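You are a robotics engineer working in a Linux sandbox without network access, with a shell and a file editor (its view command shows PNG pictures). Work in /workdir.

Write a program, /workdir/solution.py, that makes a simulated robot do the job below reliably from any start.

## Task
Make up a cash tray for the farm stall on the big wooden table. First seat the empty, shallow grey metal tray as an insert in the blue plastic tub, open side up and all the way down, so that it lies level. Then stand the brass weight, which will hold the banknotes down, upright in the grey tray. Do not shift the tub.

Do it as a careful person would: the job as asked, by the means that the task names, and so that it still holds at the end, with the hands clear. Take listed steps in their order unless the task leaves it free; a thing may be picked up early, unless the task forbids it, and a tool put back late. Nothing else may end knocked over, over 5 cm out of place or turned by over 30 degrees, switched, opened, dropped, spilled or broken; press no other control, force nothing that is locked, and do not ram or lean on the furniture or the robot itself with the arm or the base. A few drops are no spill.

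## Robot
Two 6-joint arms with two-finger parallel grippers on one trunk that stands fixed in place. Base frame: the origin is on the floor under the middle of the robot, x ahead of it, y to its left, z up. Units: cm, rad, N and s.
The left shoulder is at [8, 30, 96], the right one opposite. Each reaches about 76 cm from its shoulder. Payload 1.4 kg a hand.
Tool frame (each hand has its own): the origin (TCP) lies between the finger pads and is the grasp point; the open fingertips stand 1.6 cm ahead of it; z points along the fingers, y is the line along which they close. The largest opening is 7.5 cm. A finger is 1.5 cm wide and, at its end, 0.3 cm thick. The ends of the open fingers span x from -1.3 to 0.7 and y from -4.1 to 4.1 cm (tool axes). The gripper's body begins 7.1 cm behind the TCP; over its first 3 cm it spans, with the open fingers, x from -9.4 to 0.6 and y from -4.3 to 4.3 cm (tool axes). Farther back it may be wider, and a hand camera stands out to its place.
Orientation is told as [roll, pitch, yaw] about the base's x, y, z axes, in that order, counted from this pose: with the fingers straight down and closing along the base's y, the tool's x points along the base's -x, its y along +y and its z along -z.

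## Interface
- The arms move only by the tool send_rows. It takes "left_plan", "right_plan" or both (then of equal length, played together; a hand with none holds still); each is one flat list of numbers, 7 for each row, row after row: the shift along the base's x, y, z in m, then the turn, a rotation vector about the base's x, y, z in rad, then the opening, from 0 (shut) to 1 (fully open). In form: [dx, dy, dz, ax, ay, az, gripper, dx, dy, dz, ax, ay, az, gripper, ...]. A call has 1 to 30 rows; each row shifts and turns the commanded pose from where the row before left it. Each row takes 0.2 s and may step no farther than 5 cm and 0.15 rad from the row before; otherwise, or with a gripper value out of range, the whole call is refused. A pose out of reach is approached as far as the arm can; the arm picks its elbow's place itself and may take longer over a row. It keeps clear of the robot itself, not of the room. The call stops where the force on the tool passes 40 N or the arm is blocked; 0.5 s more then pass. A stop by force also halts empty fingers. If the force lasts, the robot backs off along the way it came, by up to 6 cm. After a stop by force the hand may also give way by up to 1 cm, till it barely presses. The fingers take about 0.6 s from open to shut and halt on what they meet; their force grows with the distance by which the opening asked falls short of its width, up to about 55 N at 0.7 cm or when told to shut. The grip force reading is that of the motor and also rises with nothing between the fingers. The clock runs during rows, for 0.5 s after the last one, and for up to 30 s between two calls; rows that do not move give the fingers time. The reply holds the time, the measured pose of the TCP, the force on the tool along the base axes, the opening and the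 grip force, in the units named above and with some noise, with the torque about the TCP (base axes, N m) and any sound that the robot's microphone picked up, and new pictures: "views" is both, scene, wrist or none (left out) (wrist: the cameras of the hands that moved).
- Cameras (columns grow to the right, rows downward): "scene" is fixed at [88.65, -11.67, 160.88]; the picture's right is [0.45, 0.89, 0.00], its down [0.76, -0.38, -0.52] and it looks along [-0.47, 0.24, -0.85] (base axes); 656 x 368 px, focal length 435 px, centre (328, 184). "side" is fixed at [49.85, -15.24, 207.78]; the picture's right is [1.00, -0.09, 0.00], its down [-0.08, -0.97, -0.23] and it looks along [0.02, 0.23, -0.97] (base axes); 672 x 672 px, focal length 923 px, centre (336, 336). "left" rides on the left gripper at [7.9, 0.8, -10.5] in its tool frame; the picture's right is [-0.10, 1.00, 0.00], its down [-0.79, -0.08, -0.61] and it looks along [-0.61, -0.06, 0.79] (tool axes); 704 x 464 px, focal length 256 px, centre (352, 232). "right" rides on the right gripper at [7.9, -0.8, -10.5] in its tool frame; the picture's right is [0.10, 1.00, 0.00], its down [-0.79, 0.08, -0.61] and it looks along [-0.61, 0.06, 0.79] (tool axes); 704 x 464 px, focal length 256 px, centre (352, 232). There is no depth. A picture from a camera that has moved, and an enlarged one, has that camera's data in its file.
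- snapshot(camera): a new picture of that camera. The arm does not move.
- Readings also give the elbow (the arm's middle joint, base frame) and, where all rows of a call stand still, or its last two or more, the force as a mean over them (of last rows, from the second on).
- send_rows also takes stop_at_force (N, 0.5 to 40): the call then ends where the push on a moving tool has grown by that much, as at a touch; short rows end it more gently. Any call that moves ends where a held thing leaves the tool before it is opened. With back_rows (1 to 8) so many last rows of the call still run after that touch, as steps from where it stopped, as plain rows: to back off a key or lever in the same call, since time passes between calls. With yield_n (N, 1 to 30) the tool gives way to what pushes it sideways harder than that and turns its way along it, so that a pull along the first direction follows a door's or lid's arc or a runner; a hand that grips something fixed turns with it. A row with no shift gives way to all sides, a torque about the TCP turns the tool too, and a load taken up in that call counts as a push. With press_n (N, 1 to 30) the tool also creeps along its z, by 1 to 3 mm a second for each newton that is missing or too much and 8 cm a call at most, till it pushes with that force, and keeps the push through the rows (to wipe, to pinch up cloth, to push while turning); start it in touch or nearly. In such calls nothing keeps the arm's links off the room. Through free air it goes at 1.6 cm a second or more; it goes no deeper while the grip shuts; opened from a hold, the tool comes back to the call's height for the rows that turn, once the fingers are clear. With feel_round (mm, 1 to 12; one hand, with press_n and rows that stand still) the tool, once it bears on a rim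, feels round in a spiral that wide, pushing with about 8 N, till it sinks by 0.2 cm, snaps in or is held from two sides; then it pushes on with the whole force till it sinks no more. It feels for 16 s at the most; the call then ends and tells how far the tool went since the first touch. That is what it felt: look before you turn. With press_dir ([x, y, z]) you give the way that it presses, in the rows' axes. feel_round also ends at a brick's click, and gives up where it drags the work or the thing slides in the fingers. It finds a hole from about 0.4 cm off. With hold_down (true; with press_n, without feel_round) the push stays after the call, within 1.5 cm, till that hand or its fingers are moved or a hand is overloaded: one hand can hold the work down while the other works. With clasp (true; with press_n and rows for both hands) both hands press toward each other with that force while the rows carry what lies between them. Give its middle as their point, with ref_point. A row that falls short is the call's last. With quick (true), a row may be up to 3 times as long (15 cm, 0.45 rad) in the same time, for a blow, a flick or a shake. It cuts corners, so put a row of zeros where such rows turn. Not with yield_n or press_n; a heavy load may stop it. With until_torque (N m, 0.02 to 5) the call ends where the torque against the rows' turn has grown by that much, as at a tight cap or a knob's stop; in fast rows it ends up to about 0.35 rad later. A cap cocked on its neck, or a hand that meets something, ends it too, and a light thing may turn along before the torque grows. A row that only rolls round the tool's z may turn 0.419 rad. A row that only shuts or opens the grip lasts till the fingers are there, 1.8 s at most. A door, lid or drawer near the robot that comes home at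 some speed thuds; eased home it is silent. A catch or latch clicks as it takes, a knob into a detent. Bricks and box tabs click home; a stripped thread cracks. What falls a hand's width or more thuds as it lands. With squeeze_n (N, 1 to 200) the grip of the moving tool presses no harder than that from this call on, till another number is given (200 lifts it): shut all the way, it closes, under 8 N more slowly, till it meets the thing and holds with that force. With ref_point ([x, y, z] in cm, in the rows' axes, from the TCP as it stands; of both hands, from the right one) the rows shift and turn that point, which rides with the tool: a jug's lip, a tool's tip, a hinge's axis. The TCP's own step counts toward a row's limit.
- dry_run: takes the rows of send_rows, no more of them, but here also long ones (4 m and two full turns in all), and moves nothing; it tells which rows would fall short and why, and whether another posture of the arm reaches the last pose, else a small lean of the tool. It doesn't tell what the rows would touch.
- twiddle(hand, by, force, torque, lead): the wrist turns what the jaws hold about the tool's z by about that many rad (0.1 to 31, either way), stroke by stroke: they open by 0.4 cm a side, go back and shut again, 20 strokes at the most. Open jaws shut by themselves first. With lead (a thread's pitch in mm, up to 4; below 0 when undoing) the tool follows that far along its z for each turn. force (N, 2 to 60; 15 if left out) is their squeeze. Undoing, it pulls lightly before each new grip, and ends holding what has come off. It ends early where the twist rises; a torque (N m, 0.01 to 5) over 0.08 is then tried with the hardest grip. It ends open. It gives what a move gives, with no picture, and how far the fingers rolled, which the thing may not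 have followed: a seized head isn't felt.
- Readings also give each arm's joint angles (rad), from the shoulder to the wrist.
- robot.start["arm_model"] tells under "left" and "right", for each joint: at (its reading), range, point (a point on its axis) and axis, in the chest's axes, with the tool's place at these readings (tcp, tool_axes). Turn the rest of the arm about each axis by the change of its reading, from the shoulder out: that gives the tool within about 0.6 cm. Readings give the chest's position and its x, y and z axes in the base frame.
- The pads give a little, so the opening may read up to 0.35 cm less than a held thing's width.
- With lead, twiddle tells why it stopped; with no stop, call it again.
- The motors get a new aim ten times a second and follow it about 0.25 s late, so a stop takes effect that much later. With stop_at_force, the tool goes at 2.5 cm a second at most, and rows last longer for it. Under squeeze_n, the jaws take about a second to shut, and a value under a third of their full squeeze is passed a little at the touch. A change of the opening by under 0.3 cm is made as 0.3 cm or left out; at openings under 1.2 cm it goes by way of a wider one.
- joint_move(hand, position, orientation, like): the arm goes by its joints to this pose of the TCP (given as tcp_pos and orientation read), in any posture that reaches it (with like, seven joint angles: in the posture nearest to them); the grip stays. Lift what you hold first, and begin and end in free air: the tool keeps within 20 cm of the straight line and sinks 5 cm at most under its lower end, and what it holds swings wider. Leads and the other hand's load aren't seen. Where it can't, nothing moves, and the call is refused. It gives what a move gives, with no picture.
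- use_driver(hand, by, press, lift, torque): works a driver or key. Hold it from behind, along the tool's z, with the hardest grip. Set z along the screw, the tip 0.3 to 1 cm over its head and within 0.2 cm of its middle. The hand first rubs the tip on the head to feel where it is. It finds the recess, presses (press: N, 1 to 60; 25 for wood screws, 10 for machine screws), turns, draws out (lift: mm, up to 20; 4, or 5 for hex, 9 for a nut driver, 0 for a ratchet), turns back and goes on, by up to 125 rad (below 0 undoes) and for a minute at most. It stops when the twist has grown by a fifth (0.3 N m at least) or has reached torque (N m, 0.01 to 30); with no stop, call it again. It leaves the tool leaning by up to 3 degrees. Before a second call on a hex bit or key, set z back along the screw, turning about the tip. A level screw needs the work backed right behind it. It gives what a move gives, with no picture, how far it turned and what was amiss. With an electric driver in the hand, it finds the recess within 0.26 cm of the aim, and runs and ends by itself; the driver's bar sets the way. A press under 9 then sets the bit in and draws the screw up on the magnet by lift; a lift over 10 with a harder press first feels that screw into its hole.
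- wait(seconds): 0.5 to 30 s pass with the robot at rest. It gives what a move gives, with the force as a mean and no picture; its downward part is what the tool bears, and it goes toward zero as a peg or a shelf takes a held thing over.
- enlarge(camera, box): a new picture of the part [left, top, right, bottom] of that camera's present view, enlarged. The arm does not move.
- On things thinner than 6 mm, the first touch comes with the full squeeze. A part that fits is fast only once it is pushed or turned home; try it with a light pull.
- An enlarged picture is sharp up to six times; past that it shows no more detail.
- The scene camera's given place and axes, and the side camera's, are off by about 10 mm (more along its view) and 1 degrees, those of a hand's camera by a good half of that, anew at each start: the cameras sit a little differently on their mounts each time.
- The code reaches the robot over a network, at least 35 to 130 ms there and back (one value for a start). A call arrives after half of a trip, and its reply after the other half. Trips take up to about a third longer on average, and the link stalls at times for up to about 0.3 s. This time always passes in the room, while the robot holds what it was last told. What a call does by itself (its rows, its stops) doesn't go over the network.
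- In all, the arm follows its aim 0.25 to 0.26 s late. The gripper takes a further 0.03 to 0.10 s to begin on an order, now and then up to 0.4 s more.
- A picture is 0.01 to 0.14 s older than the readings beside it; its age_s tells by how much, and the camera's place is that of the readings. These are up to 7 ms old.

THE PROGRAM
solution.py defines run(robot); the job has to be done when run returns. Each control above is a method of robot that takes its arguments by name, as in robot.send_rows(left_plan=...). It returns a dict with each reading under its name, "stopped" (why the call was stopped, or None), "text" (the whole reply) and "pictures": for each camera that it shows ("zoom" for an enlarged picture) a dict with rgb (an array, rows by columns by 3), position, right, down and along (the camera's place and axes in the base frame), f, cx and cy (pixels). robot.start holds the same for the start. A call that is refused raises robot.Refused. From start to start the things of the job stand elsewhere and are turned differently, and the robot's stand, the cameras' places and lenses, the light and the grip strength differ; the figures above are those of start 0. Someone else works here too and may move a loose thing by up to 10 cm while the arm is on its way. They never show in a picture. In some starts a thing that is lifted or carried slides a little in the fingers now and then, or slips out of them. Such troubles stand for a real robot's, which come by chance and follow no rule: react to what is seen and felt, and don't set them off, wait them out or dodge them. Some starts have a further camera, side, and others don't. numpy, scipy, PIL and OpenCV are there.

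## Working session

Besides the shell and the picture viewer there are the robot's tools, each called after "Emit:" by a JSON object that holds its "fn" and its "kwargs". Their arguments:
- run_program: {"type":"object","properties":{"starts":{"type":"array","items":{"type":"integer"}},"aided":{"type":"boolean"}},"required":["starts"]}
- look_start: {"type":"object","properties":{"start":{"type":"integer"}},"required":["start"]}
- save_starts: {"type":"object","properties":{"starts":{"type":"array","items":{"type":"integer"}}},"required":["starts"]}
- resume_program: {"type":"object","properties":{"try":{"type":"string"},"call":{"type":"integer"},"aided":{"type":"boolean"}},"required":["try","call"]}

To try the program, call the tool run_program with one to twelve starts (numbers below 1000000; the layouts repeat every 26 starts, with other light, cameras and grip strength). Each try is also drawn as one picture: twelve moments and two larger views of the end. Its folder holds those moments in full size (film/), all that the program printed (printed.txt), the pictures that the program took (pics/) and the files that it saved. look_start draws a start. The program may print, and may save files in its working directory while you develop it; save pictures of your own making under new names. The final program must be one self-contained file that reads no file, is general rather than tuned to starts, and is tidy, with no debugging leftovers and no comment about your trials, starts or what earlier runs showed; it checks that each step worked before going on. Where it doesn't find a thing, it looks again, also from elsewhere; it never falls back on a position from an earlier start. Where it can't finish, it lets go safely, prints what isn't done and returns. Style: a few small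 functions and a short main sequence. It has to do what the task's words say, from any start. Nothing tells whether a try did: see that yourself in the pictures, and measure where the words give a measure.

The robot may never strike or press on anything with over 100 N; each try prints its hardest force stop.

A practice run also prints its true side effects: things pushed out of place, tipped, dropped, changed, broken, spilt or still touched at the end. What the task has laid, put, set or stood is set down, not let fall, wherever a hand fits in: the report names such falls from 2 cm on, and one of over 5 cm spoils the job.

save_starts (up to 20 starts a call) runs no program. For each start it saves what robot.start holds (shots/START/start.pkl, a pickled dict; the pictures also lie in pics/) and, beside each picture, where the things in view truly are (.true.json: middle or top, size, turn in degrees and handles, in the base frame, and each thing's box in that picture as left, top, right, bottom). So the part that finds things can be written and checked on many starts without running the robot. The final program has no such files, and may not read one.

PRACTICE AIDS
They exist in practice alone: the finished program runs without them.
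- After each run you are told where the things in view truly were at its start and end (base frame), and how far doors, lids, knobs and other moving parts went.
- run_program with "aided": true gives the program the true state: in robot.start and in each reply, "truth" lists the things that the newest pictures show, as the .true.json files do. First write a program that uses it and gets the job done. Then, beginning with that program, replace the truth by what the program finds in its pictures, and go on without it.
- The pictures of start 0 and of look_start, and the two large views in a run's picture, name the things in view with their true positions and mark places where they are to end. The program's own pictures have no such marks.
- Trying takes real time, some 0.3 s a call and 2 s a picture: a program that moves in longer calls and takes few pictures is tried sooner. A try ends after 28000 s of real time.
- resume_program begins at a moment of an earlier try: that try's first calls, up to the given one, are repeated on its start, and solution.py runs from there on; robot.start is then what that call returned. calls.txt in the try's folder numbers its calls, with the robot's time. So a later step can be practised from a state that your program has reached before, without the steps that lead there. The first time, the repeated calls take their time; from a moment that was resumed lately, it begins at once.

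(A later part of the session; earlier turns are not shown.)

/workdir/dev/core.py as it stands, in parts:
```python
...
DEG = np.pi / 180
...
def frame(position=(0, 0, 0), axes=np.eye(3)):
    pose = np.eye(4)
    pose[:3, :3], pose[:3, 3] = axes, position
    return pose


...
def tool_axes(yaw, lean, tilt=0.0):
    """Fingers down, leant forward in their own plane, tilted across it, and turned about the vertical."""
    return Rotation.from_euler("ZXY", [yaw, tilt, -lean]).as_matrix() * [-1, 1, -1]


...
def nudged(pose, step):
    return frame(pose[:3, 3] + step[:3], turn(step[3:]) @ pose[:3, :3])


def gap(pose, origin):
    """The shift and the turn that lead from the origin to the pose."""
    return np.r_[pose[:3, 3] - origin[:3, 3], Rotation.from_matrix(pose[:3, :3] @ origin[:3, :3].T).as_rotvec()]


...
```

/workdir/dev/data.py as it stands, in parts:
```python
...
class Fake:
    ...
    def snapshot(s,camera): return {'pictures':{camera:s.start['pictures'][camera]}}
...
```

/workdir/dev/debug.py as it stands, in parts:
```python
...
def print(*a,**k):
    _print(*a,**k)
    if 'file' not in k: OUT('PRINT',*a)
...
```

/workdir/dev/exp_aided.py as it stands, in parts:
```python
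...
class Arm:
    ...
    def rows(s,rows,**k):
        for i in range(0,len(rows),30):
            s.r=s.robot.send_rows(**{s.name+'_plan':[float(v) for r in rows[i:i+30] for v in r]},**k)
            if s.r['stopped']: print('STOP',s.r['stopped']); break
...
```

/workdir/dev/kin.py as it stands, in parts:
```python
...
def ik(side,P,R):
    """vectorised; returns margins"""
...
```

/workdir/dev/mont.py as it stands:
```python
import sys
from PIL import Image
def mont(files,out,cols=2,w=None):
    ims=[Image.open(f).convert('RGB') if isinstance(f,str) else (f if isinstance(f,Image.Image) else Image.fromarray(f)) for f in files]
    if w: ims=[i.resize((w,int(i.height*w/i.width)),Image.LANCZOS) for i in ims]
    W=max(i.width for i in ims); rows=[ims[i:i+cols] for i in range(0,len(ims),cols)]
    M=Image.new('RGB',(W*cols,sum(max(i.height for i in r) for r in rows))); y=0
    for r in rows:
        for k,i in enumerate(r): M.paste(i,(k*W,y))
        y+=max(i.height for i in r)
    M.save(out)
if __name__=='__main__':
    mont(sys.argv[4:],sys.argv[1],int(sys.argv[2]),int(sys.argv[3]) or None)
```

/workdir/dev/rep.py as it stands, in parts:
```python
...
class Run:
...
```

```bash
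cd /workdir; cat dev/kin.py; python3 - <<'E'
import sys; sys.path.insert(0,'dev')
from rep import *
r=Run('runs/019_start36')
print([(j['range']) for j in r.start['arm_model']['left']['joints']] if 'joints' in r.start['arm_model']['left'] else r.start['arm_model']['left'])
for i in list(range(356,378)):
    k,kw,rep=r.log[i]
    print(i,rep['left_joint angles'],rep['left_elbow'],rep['left_orientation'],rep['left_wrist_torque'])
print(r.log[364][2]['text']); print(r.log[370][2]['text'])
E
grep -l "blocked" runs/*/out.txt; grep -E "PLAN|grip|PRINT" runs/019_start35/out.txt | cut -c1-150 | head -14
```

```text
import numpy as np
def ik(side,P,R):
    """vectorised; returns margins"""
    W=P+R@np.array([-4.38,0,-16.65])
    d=W-np.array([6,30*side,96.])
    az=np.arctan2(d[...,1],d[...,0]); e=np.stack([np.cos(az),np.sin(az),0*az],-1); n=np.stack([-np.sin(az),np.cos(az),0*az],-1)
    z=R[...,2]; sn=(z*n).sum(-1); zp=z-sn[...,None]*n; zp/=np.linalg.norm(zp,axis=-1,keepdims=True)
    phi=np.arctan2((zp*e).sum(-1),-zp[...,2])
    Q=d-7.4*zp; r=(Q*e).sum(-1)-2; h=Q[...,2]; D=np.hypot(r,h); L1,L2=26.4,25.22
    al=np.arctan2(r,h)-np.arccos(np.clip((L1**2+D**2-L2**2)/(2*L1*D),-1,1))
    el=np.pi-np.arccos(np.clip((L1**2+L2**2-D**2)/(2*L1*L2),-1,1))
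    q4=np.pi-phi-al-el-0.2405
    a5=np.cross(n,zp); x=R[...,0]
    roll=np.arctan2((np.cross(a5,x)*z).sum(-1),(a5*x).sum(-1))
    return dict(az=az,q2=al,q3=el+0.2405,q4=q4,side=np.arcsin(sn),roll=roll,slack=L1+L2-D)
def margin(side,P,R):
    k=ik(side,P,R)
    return np.minimum.reduce([k['slack'],(1.536-k['q4'])*20,(2.059-abs(k['roll']))*20])
def toolR(yaw,lean):
    # yaw: as orientation yaw; lean>0: wrist toward the camera side
    from scipy.spatial.transform import Rotation as Rot
    yaw,lean=np.broadcast_arrays(yaw,lean)
    return Rot.from_euler('xyz',np.stack([0*yaw,-lean,yaw],-1).reshape(-1,3)).as_matrix().reshape(yaw.shape+(3,3))@np.diag([-1.,1,-1])
{'at': [-0.80495, 0.07418, 0.0, 1.61059, 1.44915, 1.5804, -0.80582], 'range': [[-2.58309, 3.01942], [-1.53589, 2.05949], [0.0, 0.0], [0.03491, 3.05433], [-1.53589, 1.53589], [0.03491, 3.10669], [-2.05949, 2.05949]], 'point': [[6.0, 30.0, -4.09], [7.39, 31.44, 0.0], [7.39, 31.44, 0.0], [8.75, 32.85, 26.33], [26.09, 50.89, 29.5], [28.87, 53.78, 22.13], [26.12, 50.97, 18.57]], 'axis': [[0.0, 0.0, -1.0], [-0.7207, 0.6932, 0.0], [0.0, 0.0, 0.0], [-0.7207, 0.6932, 0.0], [-0.7207, 0.6932, 0.0], [0.6932, 0.7207, 0.0076], [0.0017, -0.0121, 0.9999]], 'slides': [False, False, False, False, False, False, False], 'tcp': [21.7, 51.13, 5.48], 'tool_axes': [[-1.0, 0.0009, 0.0017], [0.0009, 0.9999, 0.0121], [-0.0017, 0.0121, -0.9999]]}
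356 [0.892, 0.941, 0.0, 1.19, 0.122, 1.501, -0.103] [20.71, 11.81, 111.49] [0.058, -0.888, -1.056] [-0.1, -0.03, 0.04]
357 [0.892, 0.942, 0.0, 1.19, 0.119, 1.503, -0.106] [20.71, 11.81, 111.49] [0.063, -0.892, -1.061] [0.04, 0.08, 0.01]
358 [0.892, 0.939, 0.0, 1.19, 0.12, 1.501, -0.106] [20.69, 11.9, 111.6] [0.063, -0.892, -1.061] [-0.17, -0.07, 0.08]
359 [0.892, 0.939, 0.0, 1.182, 0.145, 1.501, -0.106] [20.59, 11.9, 111.59] [0.059, -0.878, -1.058] [-0.22, -0.09, 0.04]
360 [0.892, 0.937, 0.0, 1.164, 0.192, 1.503, -0.106] [20.59, 11.9, 111.59] [0.052, -0.85, -1.054] [-0.11, 0.0, -0.05]
361 [0.892, 0.937, 0.0, 1.164, 0.19, 1.504, -0.106] [20.59, 11.9, 111.59] [0.056, -0.85, -1.054] [-0.04, 0.03, -0.01]
362 [0.894, 0.937, 0.0, 1.183, 0.141, 1.506, -0.108] [20.59, 11.9, 111.59] [0.066, -0.88, -1.063] [-0.16, -0.12, -0.04]
363 [0.89, 0.935, 0.0, 1.183, 0.143, 1.504, -0.108] [20.61, 11.89, 111.7] [0.066, -0.882, -1.06] [-0.18, -0.16, -0.02]
364 [0.89, 0.934, 0.0, 1.14, 0.274, 1.503, -0.105] [20.61, 11.89, 111.7] [0.038, -0.794, -1.04] [-0.09, -0.06, 0.0]
365 [0.888, 0.916, 0.0, 0.918, 0.553, 1.501, -0.106] [20.49, 12.2, 112.11] [0.03, -0.755, -1.035] [-0.15, -0.12, 0.01]
366 [0.892, 0.901, 0.0, 0.883, 0.583, 1.506, -0.106] [20.19, 12.41, 112.4] [0.04, -0.776, -1.042] [-0.02, -0.01, 0.02]
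367 [0.89, 0.892, 0.0, 0.897, 0.565, 1.506, -0.106] [20.19, 12.51, 112.6] [0.042, -0.789, -1.042] [-0.07, -0.06, 0.01]
368 [0.892, 0.869, 0.0, 1.009, 0.382, 1.508, -0.106] [19.9, 12.8, 113.0] [0.066, -0.881, -1.059] [0.03, -0.04, 0.06]
369 [0.892, 0.862, 0.0, 1.021, 0.367, 1.504, -0.106] [19.78, 12.8, 113.2] [0.066, -0.892, -1.061] [0.02, -0.05, 0.03]
370 [0.892, 0.881, 0.0, 1.033, 0.421, 1.499, -0.103] [20.01, 12.59, 112.81] [0.036, -0.81, -1.042] [-0.14, -0.07, 0.01]
371 [0.89, 0.874, 0.0, 0.953, 0.515, 1.499, -0.103] [20.01, 12.69, 112.91] [0.035, -0.801, -1.038] [-0.2, -0.13, 0.01]
372 [0.892, 0.881, 0.0, 0.925, 0.536, 1.499, -0.103] [20.0, 12.61, 112.79] [0.035, -0.803, -1.04] [-0.16, -0.09, 0.0]
373 [0.892, 0.888, 0.0, 1.002, 0.387, 1.504, -0.108] [20.09, 12.5, 112.68] [0.059, -0.866, -1.057] [0.0, 0.02, -0.01]
374 [0.892, 0.887, 0.0, 1.0, 0.38, 1.503, -0.108] [20.09, 12.5, 112.68] [0.063, -0.876, -1.061] [-0.07, -0.09, 0.03]
375 [0.892, 0.871, 0.0, 1.0, 0.382, 1.503, -0.11] [19.89, 12.69, 112.99] [0.068, -0.888, -1.065] [-0.12, -0.15, 0.02]
376 [0.894, 0.878, 0.0, 1.225, 0.124, 1.506, -0.108] [19.99, 12.61, 112.9] [0.075, -0.915, -1.071] [0.02, -0.03, 0.07]
377 [0.894, 0.916, 0.0, 1.222, 0.094, 1.503, -0.105] [20.39, 12.09, 112.1] [0.068, -0.909, -1.064] [0.06, -0.09, 0.02]
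clock: 419.8
left_tcp_pos: [44.2, -18.33, 85.12]
left_orientation: [0.038, -0.794, -1.04]
left_force: [0.8, -1.6, -1.5]
left_wrist_torque: [-0.09, -0.06, 0.0]
left_opening: 4.2
left_finger_force: 59.3
left_joint angles: [0.89, 0.934, 0.0, 1.14, 0.274, 1.503, -0.105]
left_elbow: [20.61, 11.89, 111.7]
right_tcp_pos: [23.57, -46.54, 99.89]
right_orientation: [0.042, -0.331, -0.637]
right_force: [-0.3, 0.0, 0.3]
right_wrist_torque: [0.0, -0.02, -0.01]
right_opening: 2.0
right_finger_force: 0.2
right_joint angles: [-0.792, -0.246, 0.0, 1.96, 1.107, 1.478, -0.147]
right_elbow: [2.9, -26.81, 121.59]
left joints allow a turn about the tool's z of: [1.92, -2.094]
chest position: [-0.0, 0.0, 95.98]
chest axes: [[1.0, 0.0, -0.0001], [0.0, 1.0, 0.0], [0.0001, 0.0, 1.0]]
stops so far: 1
stopped in row 4 (left hand): the arm was blocked; the commanded pose is now the measured one
clock: 426.3
left_tcp_pos: [44.25, -18.53, 90.43]
left_orientation: [0.036, -0.81, -1.042]
left_force: [0.7, -0.4, -2.6]
left_wrist_torque: [-0.14, -0.07, 0.01]
left_opening: 4.2
left_finger_force: 58.8
left_joint angles: [0.892, 0.881, 0.0, 1.033, 0.421, 1.499, -0.103]
left_elbow: [20.01, 12.59, 112.81]
right_tcp_pos: [23.57, -46.54, 99.89]
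right_orientation: [0.042, -0.331, -0.637]
right_force: [0.6, 0.3, 0.8]
right_wrist_torque: [0.03, 0.03, -0.01]
right_opening: 2.0
right_finger_force: 0.1
right_joint angles: [-0.792, -0.246, 0.0, 1.96, 1.107, 1.478, -0.147]
right_elbow: [2.9, -26.81, 121.59]
left joints allow a turn about the tool's z of: [1.92, -2.094]
chest position: [-0.01, 0.0, 95.98]
chest axes: [[1.0, 0.0, -0.0001], [0.0, 1.0, 0.0], [0.0001, 0.0, 1.0]]
stops so far: 2
stopped in row 1 (left hand): the arm was blocked; the commanded pose is now the measured one
runs/019_start36/out.txt
PLAN tray call 21 left tcp [-7.3 0.0 2.2] r=50.0 yaw,lean,tilt=[-13 25 -0] m=10.6 -> rest [-0.7 -0.0 0.4] tip 0 cpu 0.2
PRINT the tray is not where it was; looking again
PLAN tray call 34 left tcp [-7.3 0.0 2.2] r=56.7 yaw,lean,tilt=[-9 30 0] m=6.2 -> rest [-0.7 -0.0 0.4] tip 0 cpu 0.2
   grip 0 -> 0.26 drift [0.00 -0.11 0.04][0.0 -0.2 -0.1] at z=82.09
PLAN tray call 70 left tcp [-7.2 -0.1 2.0] r=56.9 yaw,lean,tilt=[-8 30 0] m=2.9 -> rest [-0.7 -0.0 0.4] tip 0 cpu 0.1 r=50.7 yaw,lean,tilt=[-62 30 1] 
   grip 7.5 -> 7.5 drift [0.29 -0.21 0.26][-0.5 -0.9 -0.6] at z=90.11
PRINT the tray was dropped for practice; looking again
   grip 7.5 -> 7.5 drift [-0.01 -0.01 0.00][0.0 -0.0 -0.1] at z=93.48
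PLAN tray call 84 left tcp [7.3 0.0 2.2] r=50.8 yaw,lean,tilt=[-68 30 0] m=4.9 -> rest [-0.7 0.0 0.4] tip 0 cpu 0.2
   grip 0 -> 0.26 drift [-0.05 0.01 0.06][0.0 0.2 -0.1] at z=82.49
PLAN tray call 117 left tcp [7.4 0.2 2.1] r=51.1 yaw,lean,tilt=[-67 30 1] m=2.5 -> rest [-0.7 0.0 0.4] tip 0 cpu 0.1 r=51.0 yaw,lean,tilt=[-66 29 1] m
   grip 0.9 -> 0.92 drift [-0.02 -0.02 -0.05][0.0 0.0 0.0] at z=82.73
PLAN tub call 149 left by [-0.84 -0.39 0.00][0.0 0.0 2.9] tcp [9.8 0.0 4.8] r=48.1 yaw,lean,tilt=[-65 5 12] m=7.5
   grip 0 -> 0.24 drift [-0.18 0.04 -0.06][0.0 0.3 -0.1] at z=84.82
```

```bash
cd /workdir; cat > dev/jerr.py <<'E'
from data import *
import kin
def rd(r,a): return frame(r[a+'_tcp_pos'],Rotation.from_euler('xyz',r[a+'_orientation']).as_matrix()@tool_axes(0,0))
def q(a,T):
    k=kin.ik(1 if a=='left' else -1,T[:3,3],T[:3,:3]); return np.array([k[n] for n in('az','q2','q3','q4','side','roll')])
for p in sorted(sum([glob.glob(a) for a in sys.argv[2:]],[])):
    try: st,log,looks=pickle.load(open(p+'/log.pkl','rb'))
    except Exception: continue
    aim={a:rd(st,a) for a in('left','right')}; prev=dict(aim); rows=[]
    for i,(k,kw,r) in enumerate(log):
        if k!='send_rows': continue
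        a='left' if 'left_plan' in kw else 'right'; P=np.reshape(kw[a+'_plan'],(-1,7)); T=aim[a]
        for row in P: T=nudged(T,np.r_[row[:3]*100,row[3:6]])
        R=rd(r,a)
        if r['stopped']:
            if 'blocked' in r['stopped']: rows.append((i,'BLOCK',q(a,aim[a])-q(a,prev[a]),gap(aim[a],prev[a])))
            T=R
        else: rows.append((i,'ok',q(a,T)-q(a,R),gap(T,R)))
        aim[a]=T; prev[a]=R
    ok=[x for x in rows if x[1]=='ok']
    if not ok: continue
    m=max(ok,key=lambda x:abs(x[2]).max()); g=max(ok,key=lambda x:np.linalg.norm(x[3][:3])); h=max(ok,key=lambda x:np.linalg.norm(x[3][3:]))
    print(p[5:],'max joint err',m[0],m[2].round(2),'max lead %.1f cm %.1f deg'%(np.linalg.norm(g[3][:3]),np.linalg.norm(h[3][3:])/DEG))
    if sys.argv[1]=='v':
        for x in rows:
            if x[1]!='ok' or abs(x[2]).max()>0.17: print('    ',x[0],x[1],x[2].round(2),'%.1f cm %.1f deg'%(np.linalg.norm(x[3][:3]),np.linalg.norm(x[3][3:])/DEG))
E
python3 dev/jerr.py v runs/019_start36; python3 dev/jerr.py q 'runs/01[1345]*' 'runs/019*'
```

```text
019_start36 max joint err 68 [0.   0.01 0.   0.22 0.   0.01] max lead 6.0 cm 13.1 deg
     68 ok [0.   0.01 0.   0.22 0.   0.01] 5.5 cm 13.1 deg
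     364 BLOCK [ 0.   -0.05 -0.01 -0.06  0.   -0.02] 4.8 cm 6.8 deg
     370 BLOCK [-0.   -0.06  0.02 -0.03 -0.01 -0.01] 3.4 cm 4.2 deg
     420 BLOCK [ 0.01 -0.05  0.   -0.02 -0.02 -0.01] 3.6 cm 4.1 deg
     424 BLOCK [-0.   -0.06  0.02 -0.02 -0.   -0.  ] 2.9 cm 3.1 deg
     430 BLOCK [ 0.   -0.06  0.01 -0.02  0.   -0.  ] 3.3 cm 3.7 deg
     478 BLOCK [-0.01 -0.03 -0.    0.01  0.02  0.02] 1.9 cm 2.6 deg
     483 BLOCK [-0.   -0.06 -0.01 -0.09 -0.02 -0.  ] 5.7 cm 8.8 deg
     488 BLOCK [ 0.   -0.04  0.01 -0.02 -0.01 -0.01] 2.7 cm 3.3 deg
     492 BLOCK [-0.   -0.04  0.02 -0.02 -0.   -0.  ] 1.8 cm 2.0 deg
     496 BLOCK [-0.   -0.04  0.02 -0.02 -0.   -0.01] 2.3 cm 2.5 deg
     501 BLOCK [ 0.   -0.06  0.02 -0.03 -0.01 -0.  ] 3.1 cm 3.5 deg
     505 BLOCK [-0.   -0.03  0.01 -0.01 -0.    0.  ] 1.4 cm 1.4 deg
     508 BLOCK [-0.   -0.03  0.01 -0.01 -0.   -0.  ] 1.4 cm 1.5 deg
     513 BLOCK [ 0.   -0.05  0.02 -0.03 -0.02 -0.  ] 3.2 cm 4.0 deg
     517 BLOCK [-0.   -0.04  0.02 -0.02 -0.01 -0.  ] 2.3 cm 2.8 deg
011_start26 max joint err 180 [-0.   -0.07 -0.01 -0.1   0.   -0.  ] max lead 7.2 cm 10.3 deg
011_start27 max joint err 215 [ 0.   -0.05 -0.02 -0.07 -0.01  0.  ] max lead 6.2 cm 8.4 deg
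011_start28 max joint err 145 [ 0.   -0.04 -0.01 -0.08 -0.01 -0.01] max lead 4.9 cm 7.8 deg
011_start29 max joint err 199 [-0.   -0.02 -0.01 -0.08 -0.01  0.01] max lead 4.4 cm 7.3 deg
011_start30 max joint err 137 [ 0.01  0.02  0.03  0.11 -0.01  0.01] max lead 5.3 cm 9.1 deg
011_start31 max joint err 154 [-0.   -0.02 -0.02 -0.06 -0.    0.  ] max lead 4.3 cm 7.3 deg
011_start32 max joint err 138 [ 0.01 -0.02 -0.01 -0.07  0.   -0.  ] max lead 6.7 cm 9.2 deg
011_start33 max joint err 143 [ 0.   -0.02 -0.02 -0.07  0.01  0.  ] max lead 4.8 cm 7.4 deg
011_start34 max joint err 163 [-0.01 -0.02 -0.01 -0.08  0.02  0.  ] max lead 6.3 cm 8.7 deg
011_start35 max joint err 156 [-0.   -0.02 -0.01 -0.07 -0.01  0.  ] max lead 4.7 cm 7.4 deg
011_start36 max joint err 122 [ 0.    0.03  0.02  0.07  0.01 -0.01] max lead 5.7 cm 7.6 deg
011_start37 max joint err 344 [ 0.   -0.03 -0.   -0.06 -0.    0.  ] max lead 4.6 cm 6.9 deg
013_start34 max joint err 139 [-0.   -0.01 -0.01 -0.1   0.01  0.01] max lead 7.1 cm 10.3 deg
013_start52 max joint err 235 [-0.   -0.02 -0.01 -0.11  0.01  0.  ] max lead 7.5 cm 11.0 deg
013_start53 max joint err 125 [ 0.   -0.02 -0.01 -0.07 -0.   -0.  ] max lead 5.5 cm 7.8 deg
013_start54 max joint err 202 [ 0.01 -0.03 -0.   -0.1  -0.    0.  ] max lead 4.9 cm 8.2 deg
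013_start55 max joint err 200 [ 0.   -0.04 -0.01 -0.09 -0.01 -0.01] max lead 5.5 cm 8.9 deg
013_start64 max joint err 200 [ 0.   -0.   -0.06 -0.03 -0.01  0.01] max lead 4.2 cm 6.6 deg
014_start27 max joint err 182 [-0.   -0.05 -0.   -0.08 -0.01 -0.  ] max lead 5.7 cm 8.1 deg
014_start31 max joint err 177 [-0.    0.03 -0.04  0.03  0.01  0.01] max lead 2.2 cm 3.1 deg
014_start32 max joint err 186 [ 0.01 -0.06 -0.01 -0.09 -0.02 -0.01] max lead 6.5 cm 9.1 deg
014_start33 max joint err 56 [-0.   -0.03  0.   -0.03 -0.01 -0.  ] max lead 2.2 cm 3.5 deg
014_start35 max joint err 134 [ 0.   -0.03 -0.02 -0.11 -0.01 -0.  ] max lead 5.3 cm 9.4 deg
014_start36 max joint err 344 [ 0.05  0.22 -0.41  0.21 -0.03  0.07] max lead 5.2 cm 8.1 deg
015_start38 max joint err 206 [ 0.   -0.01 -0.07 -0.01 -0.01  0.01] max lead 4.4 cm 6.8 deg
015_start56 max joint err 272 [ 0.   -0.01 -0.02 -0.09 -0.    0.01] max lead 7.0 cm 9.5 deg
015_start57 max joint err 156 [ 0.   -0.03 -0.01 -0.07 -0.01 -0.  ] max lead 5.0 cm 7.6 deg
015_start58 max joint err 180 [-0.   -0.02 -0.01 -0.08  0.01 -0.  ] max lead 6.1 cm 8.6 deg
015_start59 max joint err 194 [-0.   -0.04 -0.02 -0.08  0.   -0.  ] max lead 5.1 cm 8.0 deg
015_start60 max joint err 194 [-0.   -0.02 -0.01 -0.09  0.01 -0.  ] max lead 5.9 cm 8.3 deg
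015_start61 max joint err 116 [ 0.   -0.05 -0.02 -0.06  0.01  0.  ] max lead 4.8 cm 7.5 deg
015_start62 max joint err 254 [-0.   -0.03 -0.01 -0.09  0.   -0.01] max lead 5.1 cm 8.2 deg
015_start63 max joint err 62 [-0.    0.03 -0.09  0.02  0.01 -0.01] max lead 4.8 cm 7.4 deg
015_start78 max joint err 223 [ 0.   -0.02 -0.01 -0.09 -0.01  0.  ] max lead 6.6 cm 8.9 deg
015_start79 max joint err 144 [ 0.   -0.01 -0.02 -0.08 -0.01 -0.  ] max lead 5.9 cm 8.2 deg
015_start80 max joint err 240 [-0.01 -0.02 -0.01 -0.08  0.01 -0.01] max lead 4.6 cm 7.5 deg
019_start27 max joint err 280 [ 0.01 -0.   -0.07 -0.02 -0.02  0.01] max lead 5.9 cm 7.9 deg
019_start31 max joint err 238 [ 0.   -0.02 -0.01 -0.07 -0.01 -0.  ] max lead 5.0 cm 7.1 deg
019_start32 max joint err 297 [-0.   -0.05  0.01 -0.09  0.03 -0.  ] max lead 6.2 cm 9.2 deg
019_start33 max joint err 184 [ 0.01 -0.03 -0.01 -0.08 -0.03 -0.02] max lead 5.4 cm 8.2 deg
019_start35 max joint err 217 [-0.01 -0.03 -0.01 -0.11  0.01 -0.  ] max lead 5.7 cm 9.7 deg
019_start36 max joint err 68 [0.   0.01 0.   0.22 0.   0.01] max lead 6.0 cm 13.1 deg
```

```bash
cd /workdir; cat > /tmp/t.py <<'E'
import sys; sys.path.insert(0,'dev'); sys.argv=['x','q']
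from jerr import *
st,log,looks=pickle.load(open('runs/019_start36/log.pkl','rb'))
aim={a:rd(st,a) for a in('left','right')}; prev=dict(aim)
for i,(k,kw,r) in enumerate(log):
    if k!='send_rows': continue
    a='left' if 'left_plan' in kw else 'right'; P=np.reshape(kw[a+'_plan'],(-1,7)); T=aim[a]; Ts=[]
    for row in P: T=nudged(T,np.r_[row[:3]*100,row[3:6]]); Ts.append(T)
    R=rd(r,a)
    if 354<i<380 or 470<i<520:
        n=int(r['stopped'].split()[3]) if r['stopped'] else len(P)
        print(i,'BLK' if r['stopped'] else '   ',n,len(P),'aim q',q(a,Ts[n-1]).round(2),'aim',Ts[n-1][:3,3].round(1),'read q',q(a,R).round(2)[1:4],'F',r[a+'_force'],'dt %.1f'%(r['clock']-c))
    if r['stopped']: T=R
    aim[a]=T; prev[a]=R; c=r['clock']
E
python3 /tmp/t.py
```

```text
355     1 1 aim q [-0.89  0.94  1.22  0.1  -0.06  0.09] aim [ 45.2 -19.2  84.5] read q [0.94 1.21 0.11] F [0.6, -1.3, 0.1] dt 0.8
356     1 1 aim q [-0.89  0.94  1.21  0.1  -0.06  0.09] aim [ 45.2 -19.3  84.7] read q [0.94 1.19 0.12] F [-6.5, 8.4, 0.3] dt 0.8
357     2 2 aim q [-0.89  0.94  1.21  0.1  -0.06  0.09] aim [ 45.2 -19.3  84.7] read q [0.94 1.19 0.12] F [-0.2, -0.6, 1.9] dt 1.7
358     1 1 aim q [-0.89  0.92  1.2   0.13 -0.06  0.09] aim [ 45.2 -19.3  85.7] read q [0.94 1.19 0.12] F [-1.5, 1.2, -1.7] dt 0.7
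359     1 1 aim q [-0.89  0.91  1.18  0.16 -0.06  0.09] aim [ 45.2 -19.4  86.6] read q [0.94 1.18 0.14] F [-1.2, -0.4, -4.2] dt 0.8
360     1 1 aim q [-0.89  0.9   1.18  0.16 -0.06  0.09] aim [ 45.3 -19.5  87.4] read q [0.93 1.17 0.19] F [5.9, -5.8, -3.6] dt 1.0
361     2 2 aim q [-0.89  0.89  1.18  0.12 -0.06  0.09] aim [ 45.8 -20.   88.3] read q [0.94 1.17 0.19] F [1.9, -2.5, -2.2] dt 1.0
362     2 2 aim q [-0.89  0.89  1.19  0.07 -0.06  0.09] aim [ 46.1 -20.5  89.1] read q [0.94 1.19 0.14] F [-3.6, 2.9, -3.7] dt 1.0
363     1 1 aim q [-0.89  0.88  1.18  0.08 -0.06  0.09] aim [ 46.2 -20.6  89.9] read q [0.93 1.19 0.14] F [5.4, -6.0, -7.5] dt 0.8
364 BLK 4 4 aim q [-0.89  0.85  1.11  0.17 -0.07  0.09] aim [ 46.2 -20.9  93.1] read q [0.93 1.14 0.27] F [0.8, -1.6, -1.5] dt 1.9
365     6 6 aim q [-0.89  0.88  0.92  0.55 -0.07  0.1 ] aim [ 44.2 -18.3  93.3] read q [0.92 0.92 0.55] F [-4.6, 5.1, -8.1] dt 1.8
366     2 2 aim q [-0.89  0.85  0.91  0.56 -0.07  0.1 ] aim [ 44.2 -18.5  95.6] read q [0.9  0.88 0.58] F [4.2, -3.9, -5.2] dt 0.9
367     1 1 aim q [-0.89  0.83  0.94  0.53 -0.07  0.1 ] aim [ 44.2 -18.6  96. ] read q [0.89 0.9  0.56] F [3.0, -5.3, -3.6] dt 0.8
368     2 2 aim q [-0.89  0.8   1.04  0.34 -0.07  0.1 ] aim [ 45.  -19.8  95.9] read q [0.87 1.01 0.38] F [5.4, -6.1, -3.5] dt 1.0
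369     1 1 aim q [-0.89  0.8   1.05  0.33 -0.08  0.1 ] aim [ 45.  -20.   96.3] read q [0.86 1.02 0.37] F [6.7, -7.4, -3.0] dt 0.8
370 BLK 1 1 aim q [-0.89  0.8   1.03  0.34 -0.08  0.1 ] aim [ 45.  -20.   96.5] read q [0.88 1.04 0.42] F [0.7, -0.4, -2.6] dt 1.2
371     2 2 aim q [-0.89  0.87  0.94  0.52 -0.07  0.1 ] aim [ 44.2 -18.5  93.2] read q [0.87 0.96 0.51] F [-6.4, 8.5, -8.3] dt 1.0
372     1 1 aim q [-0.89  0.87  0.92  0.53 -0.08  0.11] aim [ 44.3 -18.7  93.9] read q [0.88 0.93 0.53] F [-5.1, 6.6, -7.2] dt 0.8
373     2 2 aim q [-0.89  0.85  1.01  0.37 -0.07  0.11] aim [ 45.2 -19.8  93.8] read q [0.89 1.   0.39] F [6.1, -8.0, -3.8] dt 1.0
374     1 1 aim q [-0.89  0.83  1.01  0.36 -0.08  0.11] aim [ 45.3 -19.9  95.1] read q [0.89 1.   0.38] F [5.2, -7.5, -4.8] dt 0.7
375     1 1 aim q [-0.89  0.82  1.01  0.37 -0.08  0.1 ] aim [ 45.2 -19.9  96.2] read q [0.87 1.   0.38] F [5.6, -7.0, -6.5] dt 0.8
376     13 13 aim q [-0.89  0.87  1.23  0.09 -0.08  0.1 ] aim [ 45.1 -19.9  88.5] read q [0.88 1.23 0.12] F [1.4, -0.4, -3.3] dt 3.2
377     4 4 aim q [-0.89  0.93  1.2   0.09 -0.08  0.1 ] aim [ 45.4 -20.1  86.3] read q [0.91 1.22 0.09] F [-5.7, 4.9, -2.0] dt 1.4
378     1 1 aim q [-0.89  0.95  1.16  0.12 -0.09  0.1 ] aim [ 45.6 -20.1  85.7] read q [0.94 1.18 0.11] F [-7.3, 9.0, -3.3] dt 0.8
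379     1 1 aim q [-0.89  0.95  1.19  0.1  -0.07  0.11] aim [ 45.3 -20.   85.2] read q [0.94 1.18 0.11] F [1.7, -1.7, -0.1] dt 0.8
471     1 1 aim q [-0.86  0.97  1.25  0.04 -0.24  0.27] aim [ 44.5 -19.4  82.6] read q [ 0.95  1.25 -0.01] F [3.3, -2.6, -0.7] dt 0.8
472     2 2 aim q [-0.86  0.97  1.25  0.04 -0.24  0.27] aim [ 44.5 -19.4  82.6] read q [ 0.95  1.25 -0.01] F [1.1, -1.6, -0.8] dt 1.7
473     1 1 aim q [-0.86  0.95  1.24  0.07 -0.24  0.27] aim [ 44.5 -19.4  83.6] read q [ 0.94  1.25 -0.01] F [0.6, 0.0, -3.7] dt 0.8
474     1 1 aim q [-0.86  0.93  1.23  0.1  -0.24  0.27] aim [ 44.5 -19.4  84.5] read q [0.94 1.24 0.03] F [0.3, 0.7, -4.1] dt 0.7
475     1 1 aim q [-0.86  0.92  1.23  0.09 -0.25  0.27] aim [ 44.7 -19.7  85.4] read q [0.94 1.23 0.04] F [-2.9, 4.0, -5.4] dt 0.8
476     1 1 aim q [-0.86  0.91  1.24  0.06 -0.25  0.27] aim [ 44.9 -20.   86.2] read q [0.94 1.23 0.04] F [-0.8, 0.4, -4.6] dt 0.8
477     1 1 aim q [-0.86  0.9   1.24  0.04 -0.25  0.27] aim [ 45.1 -20.4  87. ] read q [0.93 1.24 0.03] F [9.4, -10.2, -6.3] dt 0.9
478 BLK 1 1 aim q [-0.86  0.9   1.23  0.02 -0.26  0.27] aim [ 45.3 -20.8  87.8] read q [0.94 1.24 0.03] F [-0.7, -0.2, -0.1] dt 1.2
479     6 6 aim q [-0.85  0.85  1.08  0.29 -0.27  0.24] aim [ 45.2 -19.8  93. ] read q [0.9  1.1  0.33] F [-0.8, 0.6, -8.1] dt 1.8
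480     4 4 aim q [-0.85  0.82  1.02  0.25 -0.28  0.24] aim [ 46.1 -21.2  98. ] read q [0.87 1.05 0.32] F [-4.6, 5.6, -7.0] dt 1.4
481     1 1 aim q [-0.85  0.79  1.05  0.22 -0.29  0.24] aim [ 45.9 -21.3  98.8] read q [0.85 1.05 0.3 ] F [8.2, -8.4, -4.6] dt 0.8
482     1 1 aim q [-0.86  0.79  1.09  0.15 -0.3   0.23] aim [ 45.7 -21.7  98.1] read q [0.85 1.1  0.24] F [6.9, -7.1, -4.3] dt 0.9
483 BLK 1 1 aim q [-0.86  0.79  1.09  0.15 -0.3   0.24] aim [ 45.8 -21.9  98.4] read q [0.87 1.12 0.29] F [0.5, -0.8, -2.7] dt 1.2
484     3 3 aim q [-0.85  0.85  1.03  0.4  -0.27  0.24] aim [ 44.4 -19.2  93.1] read q [0.86 1.04 0.39] F [-4.6, 6.7, -6.8] dt 1.2
485     1 1 aim q [-0.85  0.84  1.01  0.41 -0.27  0.23] aim [ 44.5 -19.4  94.4] read q [0.86 1.01 0.41] F [2.4, -1.6, -6.2] dt 0.8
486     1 1 aim q [-0.85  0.83  1.02  0.4  -0.27  0.23] aim [ 44.5 -19.4  94.6] read q [0.86 1.02 0.4 ] F [-2.0, 2.2, -5.6] dt 0.8
487     2 2 aim q [-0.85  0.82  1.1   0.23 -0.28  0.23] aim [ 45.2 -20.5  94.8] read q [0.86 1.09 0.26] F [9.9, -10.3, -4.6] dt 1.0
488 BLK 1 1 aim q [-0.85  0.81  1.1   0.21 -0.29  0.24] aim [ 45.4 -20.7  95.7] read q [0.88 1.11 0.29] F [0.4, 0.0, -2.3] dt 1.3
489     3 3 aim q [-0.85  0.86  1.    0.42 -0.26  0.24] aim [ 44.5 -19.2  93.1] read q [0.88 1.01 0.41] F [-5.7, 5.5, -6.1] dt 1.2
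490     1 1 aim q [-0.85  0.85  0.99  0.43 -0.26  0.24] aim [ 44.6 -19.3  94.2] read q [0.87 0.99 0.43] F [3.6, -4.8, -3.6] dt 0.8
491     1 1 aim q [-0.85  0.84  1.01  0.42 -0.26  0.24] aim [ 44.5 -19.3  94.6] read q [0.87 0.99 0.43] F [1.6, -1.9, -5.4] dt 0.8
492 BLK 3 3 aim q [-0.85  0.82  1.11  0.22 -0.28  0.24] aim [ 45.3 -20.4  94.7] read q [0.89 1.12 0.29] F [0.2, 0.2, -1.4] dt 1.7
493     3 3 aim q [-0.85  0.86  1.    0.44 -0.26  0.24] aim [ 44.5 -19.   93.1] read q [0.88 1.   0.43] F [0.6, -0.8, -5.7] dt 1.2
494     1 1 aim q [-0.86  0.85  0.99  0.44 -0.25  0.23] aim [ 44.5 -19.1  94.3] read q [0.88 0.98 0.45] F [5.6, -5.9, -4.0] dt 0.8
495     1 1 aim q [-0.86  0.83  1.    0.43 -0.25  0.23] aim [ 44.5 -19.2  94.9] read q [0.88 0.98 0.45] F [3.3, -4.3, -6.0] dt 0.7
496 BLK 3 3 aim q [-0.85  0.81  1.11  0.22 -0.28  0.23] aim [ 45.2 -20.5  95.2] read q [0.88 1.1  0.3 ] F [0.6, 0.0, -2.9] dt 1.7
497     3 3 aim q [-0.85  0.86  1.    0.43 -0.26  0.24] aim [ 44.6 -19.1  93.1] read q [0.88 1.   0.42] F [-3.3, 3.4, -6.7] dt 1.2
498     1 1 aim q [-0.85  0.85  1.    0.43 -0.26  0.24] aim [ 44.5 -19.1  93.9] read q [0.87 1.   0.44] F [-4.6, 4.4, -7.6] dt 0.8
499     1 1 aim q [-0.85  0.84  1.    0.42 -0.26  0.24] aim [ 44.7 -19.3  94.7] read q [0.87 1.   0.44] F [-3.8, 2.4, -7.0] dt 0.7
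500     3 3 aim q [-0.85  0.82  1.1   0.22 -0.28  0.24] aim [ 45.5 -20.6  95.2] read q [0.87 1.08 0.24] F [10.2, -12.2, -3.2] dt 1.3
501 BLK 1 1 aim q [-0.85  0.8   1.11  0.21 -0.29  0.24] aim [ 45.3 -20.5  96. ] read q [0.88 1.1  0.3 ] F [0.7, -1.3, -3.2] dt 1.3
502     2 2 aim q [-0.85  0.86  1.01  0.4  -0.27  0.24] aim [ 44.6 -19.3  93.1] read q [0.87 1.03 0.39] F [-7.1, 7.6, -6.6] dt 1.0
503     1 1 aim q [-0.85  0.85  1.    0.41 -0.27  0.24] aim [ 44.6 -19.5  94.2] read q [0.87 1.   0.42] F [-0.8, 2.6, -6.1] dt 0.8
504     1 1 aim q [-0.85  0.84  1.    0.4  -0.27  0.24] aim [ 44.6 -19.6  94.5] read q [0.87 1.   0.41] F [4.0, -5.2, -3.4] dt 0.9
505 BLK 2 2 aim q [-0.85  0.83  1.1   0.23 -0.28  0.24] aim [ 45.3 -20.4  94.3] read q [0.89 1.11 0.3 ] F [-0.1, -0.6, -2.1] dt 1.5
506     4 4 aim q [-0.85  0.87  0.98  0.46 -0.26  0.24] aim [ 44.3 -18.9  93.2] read q [0.88 0.99 0.46] F [-7.4, 6.6, -7.0] dt 1.4
507     1 1 aim q [-0.85  0.85  0.97  0.47 -0.26  0.24] aim [ 44.3 -19.   94.4] read q [0.88 0.95 0.48] F [3.5, -3.4, -4.4] dt 0.8
508 BLK 1 1 aim q [-0.85  0.84  0.99  0.45 -0.26  0.24] aim [ 44.3 -19.   94.6] read q [0.9  0.99 0.52] F [1.3, -0.8, -2.1] dt 1.3
509     3 3 aim q [-0.85  0.9   0.86  0.65 -0.26  0.24] aim [ 43.5 -17.8  93.3] read q [0.9  0.86 0.64] F [-6.6, 9.0, -6.4] dt 1.1
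510     1 1 aim q [-0.85  0.9   0.85  0.66 -0.26  0.24] aim [ 43.5 -17.8  93.7] read q [0.91 0.84 0.66] F [-7.9, 8.6, -7.0] dt 0.8
511     1 1 aim q [-0.85  0.89  0.86  0.65 -0.26  0.24] aim [ 43.5 -17.8  93.9] read q [0.91 0.84 0.66] F [3.0, -3.9, -2.5] dt 0.8
512     5 5 aim q [-0.85  0.83  1.11  0.23 -0.28  0.24] aim [ 45.2 -20.3  93.7] read q [0.89 1.09 0.26] F [6.7, -6.6, -4.6] dt 1.5
513 BLK 2 2 aim q [-0.85  0.8   1.1   0.21 -0.3   0.24] aim [ 45.3 -20.8  96.1] read q [0.88 1.11 0.3 ] F [1.1, -0.8, -2.4] dt 1.5
514     3 3 aim q [-0.85  0.86  1.01  0.42 -0.27  0.24] aim [ 44.4 -19.1  93.1] read q [0.87 1.01 0.42] F [-7.5, 8.7, -7.3] dt 1.2
515     1 1 aim q [-0.85  0.84  1.    0.43 -0.27  0.24] aim [ 44.5 -19.1  94.2] read q [0.87 1.   0.44] F [3.0, -3.3, -4.7] dt 0.8
516     1 1 aim q [-0.85  0.83  1.01  0.41 -0.27  0.24] aim [ 44.4 -19.3  94.9] read q [0.87 0.99 0.44] F [6.6, -7.6, -4.0] dt 0.7
517 BLK 3 3 aim q [-0.85  0.81  1.11  0.21 -0.28  0.24] aim [ 45.3 -20.6  95.2] read q [0.89 1.11 0.29] F [2.4, -0.3, -2.5] dt 1.7
518     2 2 aim q [-0.85  0.89  1.11  0.29 -0.26  0.24] aim [ 44.6 -19.1  89.2] read q [0.89 1.11 0.25] F [0.5, -1.1, -1.8] dt 1.2
519     2 2 aim q [-0.85  0.88  1.07  0.39 -0.26  0.24] aim [ 44.1 -18.5  90. ] read q [0.87 1.07 0.32] F [-2.6, 1.6, -2.7] dt 1.0
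```

```bash
cd /workdir; cat > solution.py <<'E'
import numpy as np
def run(robot):
    def go(label,d,rot=(0,0,0),n=1):
        r=robot.send_rows(left_plan=[float(x) for x in [*(np.array(d)/100/n),*(np.radians(rot)/n),0]]*n)
        print(label,d,n,'->',r['left_tcp_pos'],r['left_joint angles'][1:5],r['left_force'],(r['stopped'] or '')[:55]); return r
    for k in range(3): go('still',(0,0,0),n=8)
    for k in range(10): go('up',(0,0,0.3))
    r=robot.snapshot(camera='scene'); robot.snapshot(camera='left'); robot.snapshot(camera='side')
    go('up long',(0,0,5),n=8)
    for k in range(5): go('up',(0,0,0.5))
    go('down',(0,0,-6),n=8)
    go('swing',(8,10,0),(0,0,12),n=10)
    go('up long',(0,0,3),n=6)
    for k in range(10): go('up',(0,0,0.4))
E
```

```text
(no output)
```

Emit:
{"fn": "resume_program", "kwargs": {"try": "019_start36", "call": 370, "aided": true}}

```text
start 36: the program ran to its end; ended at 461 s after 35 calls; force stops 0; side effects: weight is still touched; picture: runs/020_start36/film.png
truly, at the start (base frame, cm): nut catch tray middle [58.5, 30.0, 81.0], turned 142.0 degrees; blue tray top [57.9, 6.8, 80.4], turned 24.0 degrees; 500 gram weight middle [53.0, -8.4, 83.0], turned -8.0 degrees; plastic tub middle [57.9, 6.8, 82.7], turned 24.0 degrees
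truly, at the end (base frame, cm): nut catch tray middle [58.5, 7.7, 81.4], turned 112.0 degrees; blue tray top [57.5, 7.5, 80.4], turned 20.0 degrees; 500 gram weight middle [52.1, -6.6, 97.9], turned -55.0 degrees; plastic tub middle [57.5, 7.5, 82.7], turned 20.0 degrees; empty jar middle [83.0, -10.0, 85.7], turned 90.0 degrees; plum middle [80.9, 4.5, 82.2], turned 127.0 degrees; empty jar middle [83.0, -21.0, 85.7], turned 90.0 degrees; plum middle [80.9, 10.1, 82.2], turned -110.0 degrees; plum middle [86.2, 4.5, 82.2], turned 82.0 degrees; plum middle [80.8, 15.7, 82.3], turned -115.0 degrees; plum middle [86.5, 10.0, 82.3], turned -97.0 degrees; plum tray middle [86.4, 10.0, 81.7], turned 90.0 degrees; empty jar middle [83.0, -32.0, 85.7], turned 90.0 degrees; plum middle [86.6, 15.6, 82.2], turned 68.0 degrees; plum middle [91.8, 4.5, 82.4], turned 88.0 degrees
was blocked; the 
up (0, 0, 0.3) 1 -> [44.21, -18.42, 90.43] [0.88, 0.0, 1.035, 0.424] [-6.4, 8.6, -5.2] 
up (0, 0, 0.3) 1 -> [44.05, -18.3, 90.33] [0.878, 0.0, 1.035, 0.435] [-2.2, 1.9, -5.8] 
up (0, 0, 0.3) 1 -> [43.92, -18.27, 90.28] [0.88, 0.0, 1.033, 0.442] [-9.6, 12.4, -6.8] 
up (0, 0, 0.3) 1 -> [44.11, -18.21, 90.7] [0.878, 0.0, 1.019, 0.454] [-8.7, 10.5, -6.9] 
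up (0, 0, 0.3) 1 -> [44.07, -18.28, 91.13] [0.876, 0.0, 1.005, 0.468] [-5.8, 6.9, -5.9] 
up (0, 0, 0.3) 1 -> [44.11, -18.4, 91.52] [0.878, 0.0, 0.988, 0.48] [-5.9, 6.8, -5.8] 
up (0, 0, 0.3) 1 -> [44.11, -18.3, 91.66] [0.878, 0.0, 0.981, 0.492] [-8.8, 11.2, -6.4] 
up (0, 0, 0.3) 1 -> [44.17, -18.42, 92.1] [0.88, 0.0, 0.963, 0.504] [-5.2, 6.3, -5.9] 
up (0, 0, 0.3) 1 -> [44.09, -18.31, 92.07] [0.88, 0.0, 0.962, 0.513] [-5.9, 6.7, -7.1] 
up long (0, 0, 5) 8 -> [44.42, -18.64, 97.48] [0.935, 0.0, 0.648, 0.761] [-10.1, 12.9, -8.2] 
up (0, 0, 0.5) 1 -> [44.38, -18.61, 97.92] [0.946, 0.0, 0.609, 0.791] [-5.1, 6.0, -7.5] 
up (0, 0, 0.5) 1 -> [44.37, -18.69, 98.42] [0.967, 0.0, 0.55, 0.829] [-9.8, 12.8, -9.2] 
up (0, 0, 0.5) 1 -> [44.46, -18.75, 99.01] [0.991, 0.0, 0.48, 0.869] [-7.5, 9.5, -8.3] 
up (0, 0, 0.5) 1 -> [44.5, -18.75, 99.64] [1.031, 0.0, 0.375, 0.93] [-10.5, 12.2, -8.6] 
up (0, 0, 0.5) 1 -> [43.91, -18.05, 96.74] [1.068, 0.0, 0.379, 0.977] [-10.1, 13.1, -13.2] 
down (0, 0, -6) 8 -> [44.12, -18.28, 92.26] [0.906, 0.0, 0.895, 0.574] [11.4, -13.0, -2.3] 
swing (8, 10, 0) 10 -> [51.84, -8.47, 91.97] [0.815, 0.0, 1.066, 0.496] [-0.6, 0.3, -6.3] 
up long (0, 0, 3) 6 -> [51.97, -8.55, 95.64] [0.805, 0.0, 0.948, 0.609] [-4.0, 4.4, -6.7] 
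up (0, 0, 0.4) 1 -> [52.05, -8.61, 96.62] [0.801, 0.0, 0.918, 0.63] [-4.2, 2.8, -6.5] 
up (0, 0, 0.4) 1 -> [52.0, -8.57, 97.05] [0.801, 0.0, 0.904, 0.648] [-3.8, 4.3, -7.3] 
up (0, 0, 0.4) 1 -> [52.02, -8.59, 97.91] [0.799, 0.0, 0.876, 0.668] [-6.4, 5.4, -7.5] 
up (0, 0, 0.4) 1 -> [52.05, -8.6, 98.15] [0.808, 0.0, 0.85, 0.689] [-8.1, 6.5, -8.1] 
up (0, 0, 0.4) 1 -> [52.12, -8.64, 98.66] [0.815, 0.0, 0.817, 0.712] [-8.8, 6.4, -7.8] 
up (0, 0, 0.4) 1 -> [52.09, -8.6, 98.98] [0.82, 0.0, 0.796, 0.733] [-5.3, 3.4, -7.0] 
up (0, 0, 0.4) 1 -> [52.07, -8.64, 99.52] [0.822, 0.0, 0.77, 0.752] [-8.2, 6.8, -8.2] 
up (0, 0, 0.4) 1 -> [52.13, -8.74, 99.85] [0.84, 0.0, 0.726, 0.78] [-9.5, 8.6, -8.9] 
up (0, 0, 0.4) 1 -> [52.22, -8.72, 100.31] [0.852, 0.0, 0.684, 0.808] [-8.2, 7.0, -9.1] 
up (0, 0, 0.4) 1 -> [52.22, -8.73, 100.63] [0.864, 0.0, 0.649, 0.831] [-8.1, 5.9, -8.4]
```

```bash
cd /workdir; head -6 runs/020_start36/printed.txt; ls runs/020_start36/pics; python3 dev/mont.py /workdir/m.png 2 700 $(ls runs/020_start36/pics/*.png | tail -3)
```

```text
still (0, 0, 0) 8 -> [45.13, -19.6, 92.88] [0.862, 0.0, 1.021, 0.367] [5.9, -7.8, -4.4] 
still (0, 0, 0) 8 -> [45.13, -19.6, 92.89] [0.86, 0.0, 1.021, 0.367] [5.9, -6.7, -3.7] 
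still (0, 0, 0) 8 -> [45.12, -19.6, 92.9] [0.86, 0.0, 1.023, 0.367] [5.7, -6.8, -4.0] 
up (0, 0, 0.3) 1 -> [44.26, -18.54, 90.53] [0.88, 0.0, 1.033, 0.419] [1.0, -1.7, -2.5] stopped in row 1 (left hand): the arm was blocked; the 
up (0, 0, 0.3) 1 -> [44.21, -18.42, 90.43] [0.88, 0.0, 1.035, 0.424] [-6.4, 8.6, -5.2] 
up (0, 0, 0.3) 1 -> [44.05, -18.3, 90.33] [0.878, 0.0, 1.035, 0.435] [-2.2, 1.9, -5.8] 
425_scene.json
425_scene.png
426_left.json
426_left.png
427_side.json
427_side.png
```

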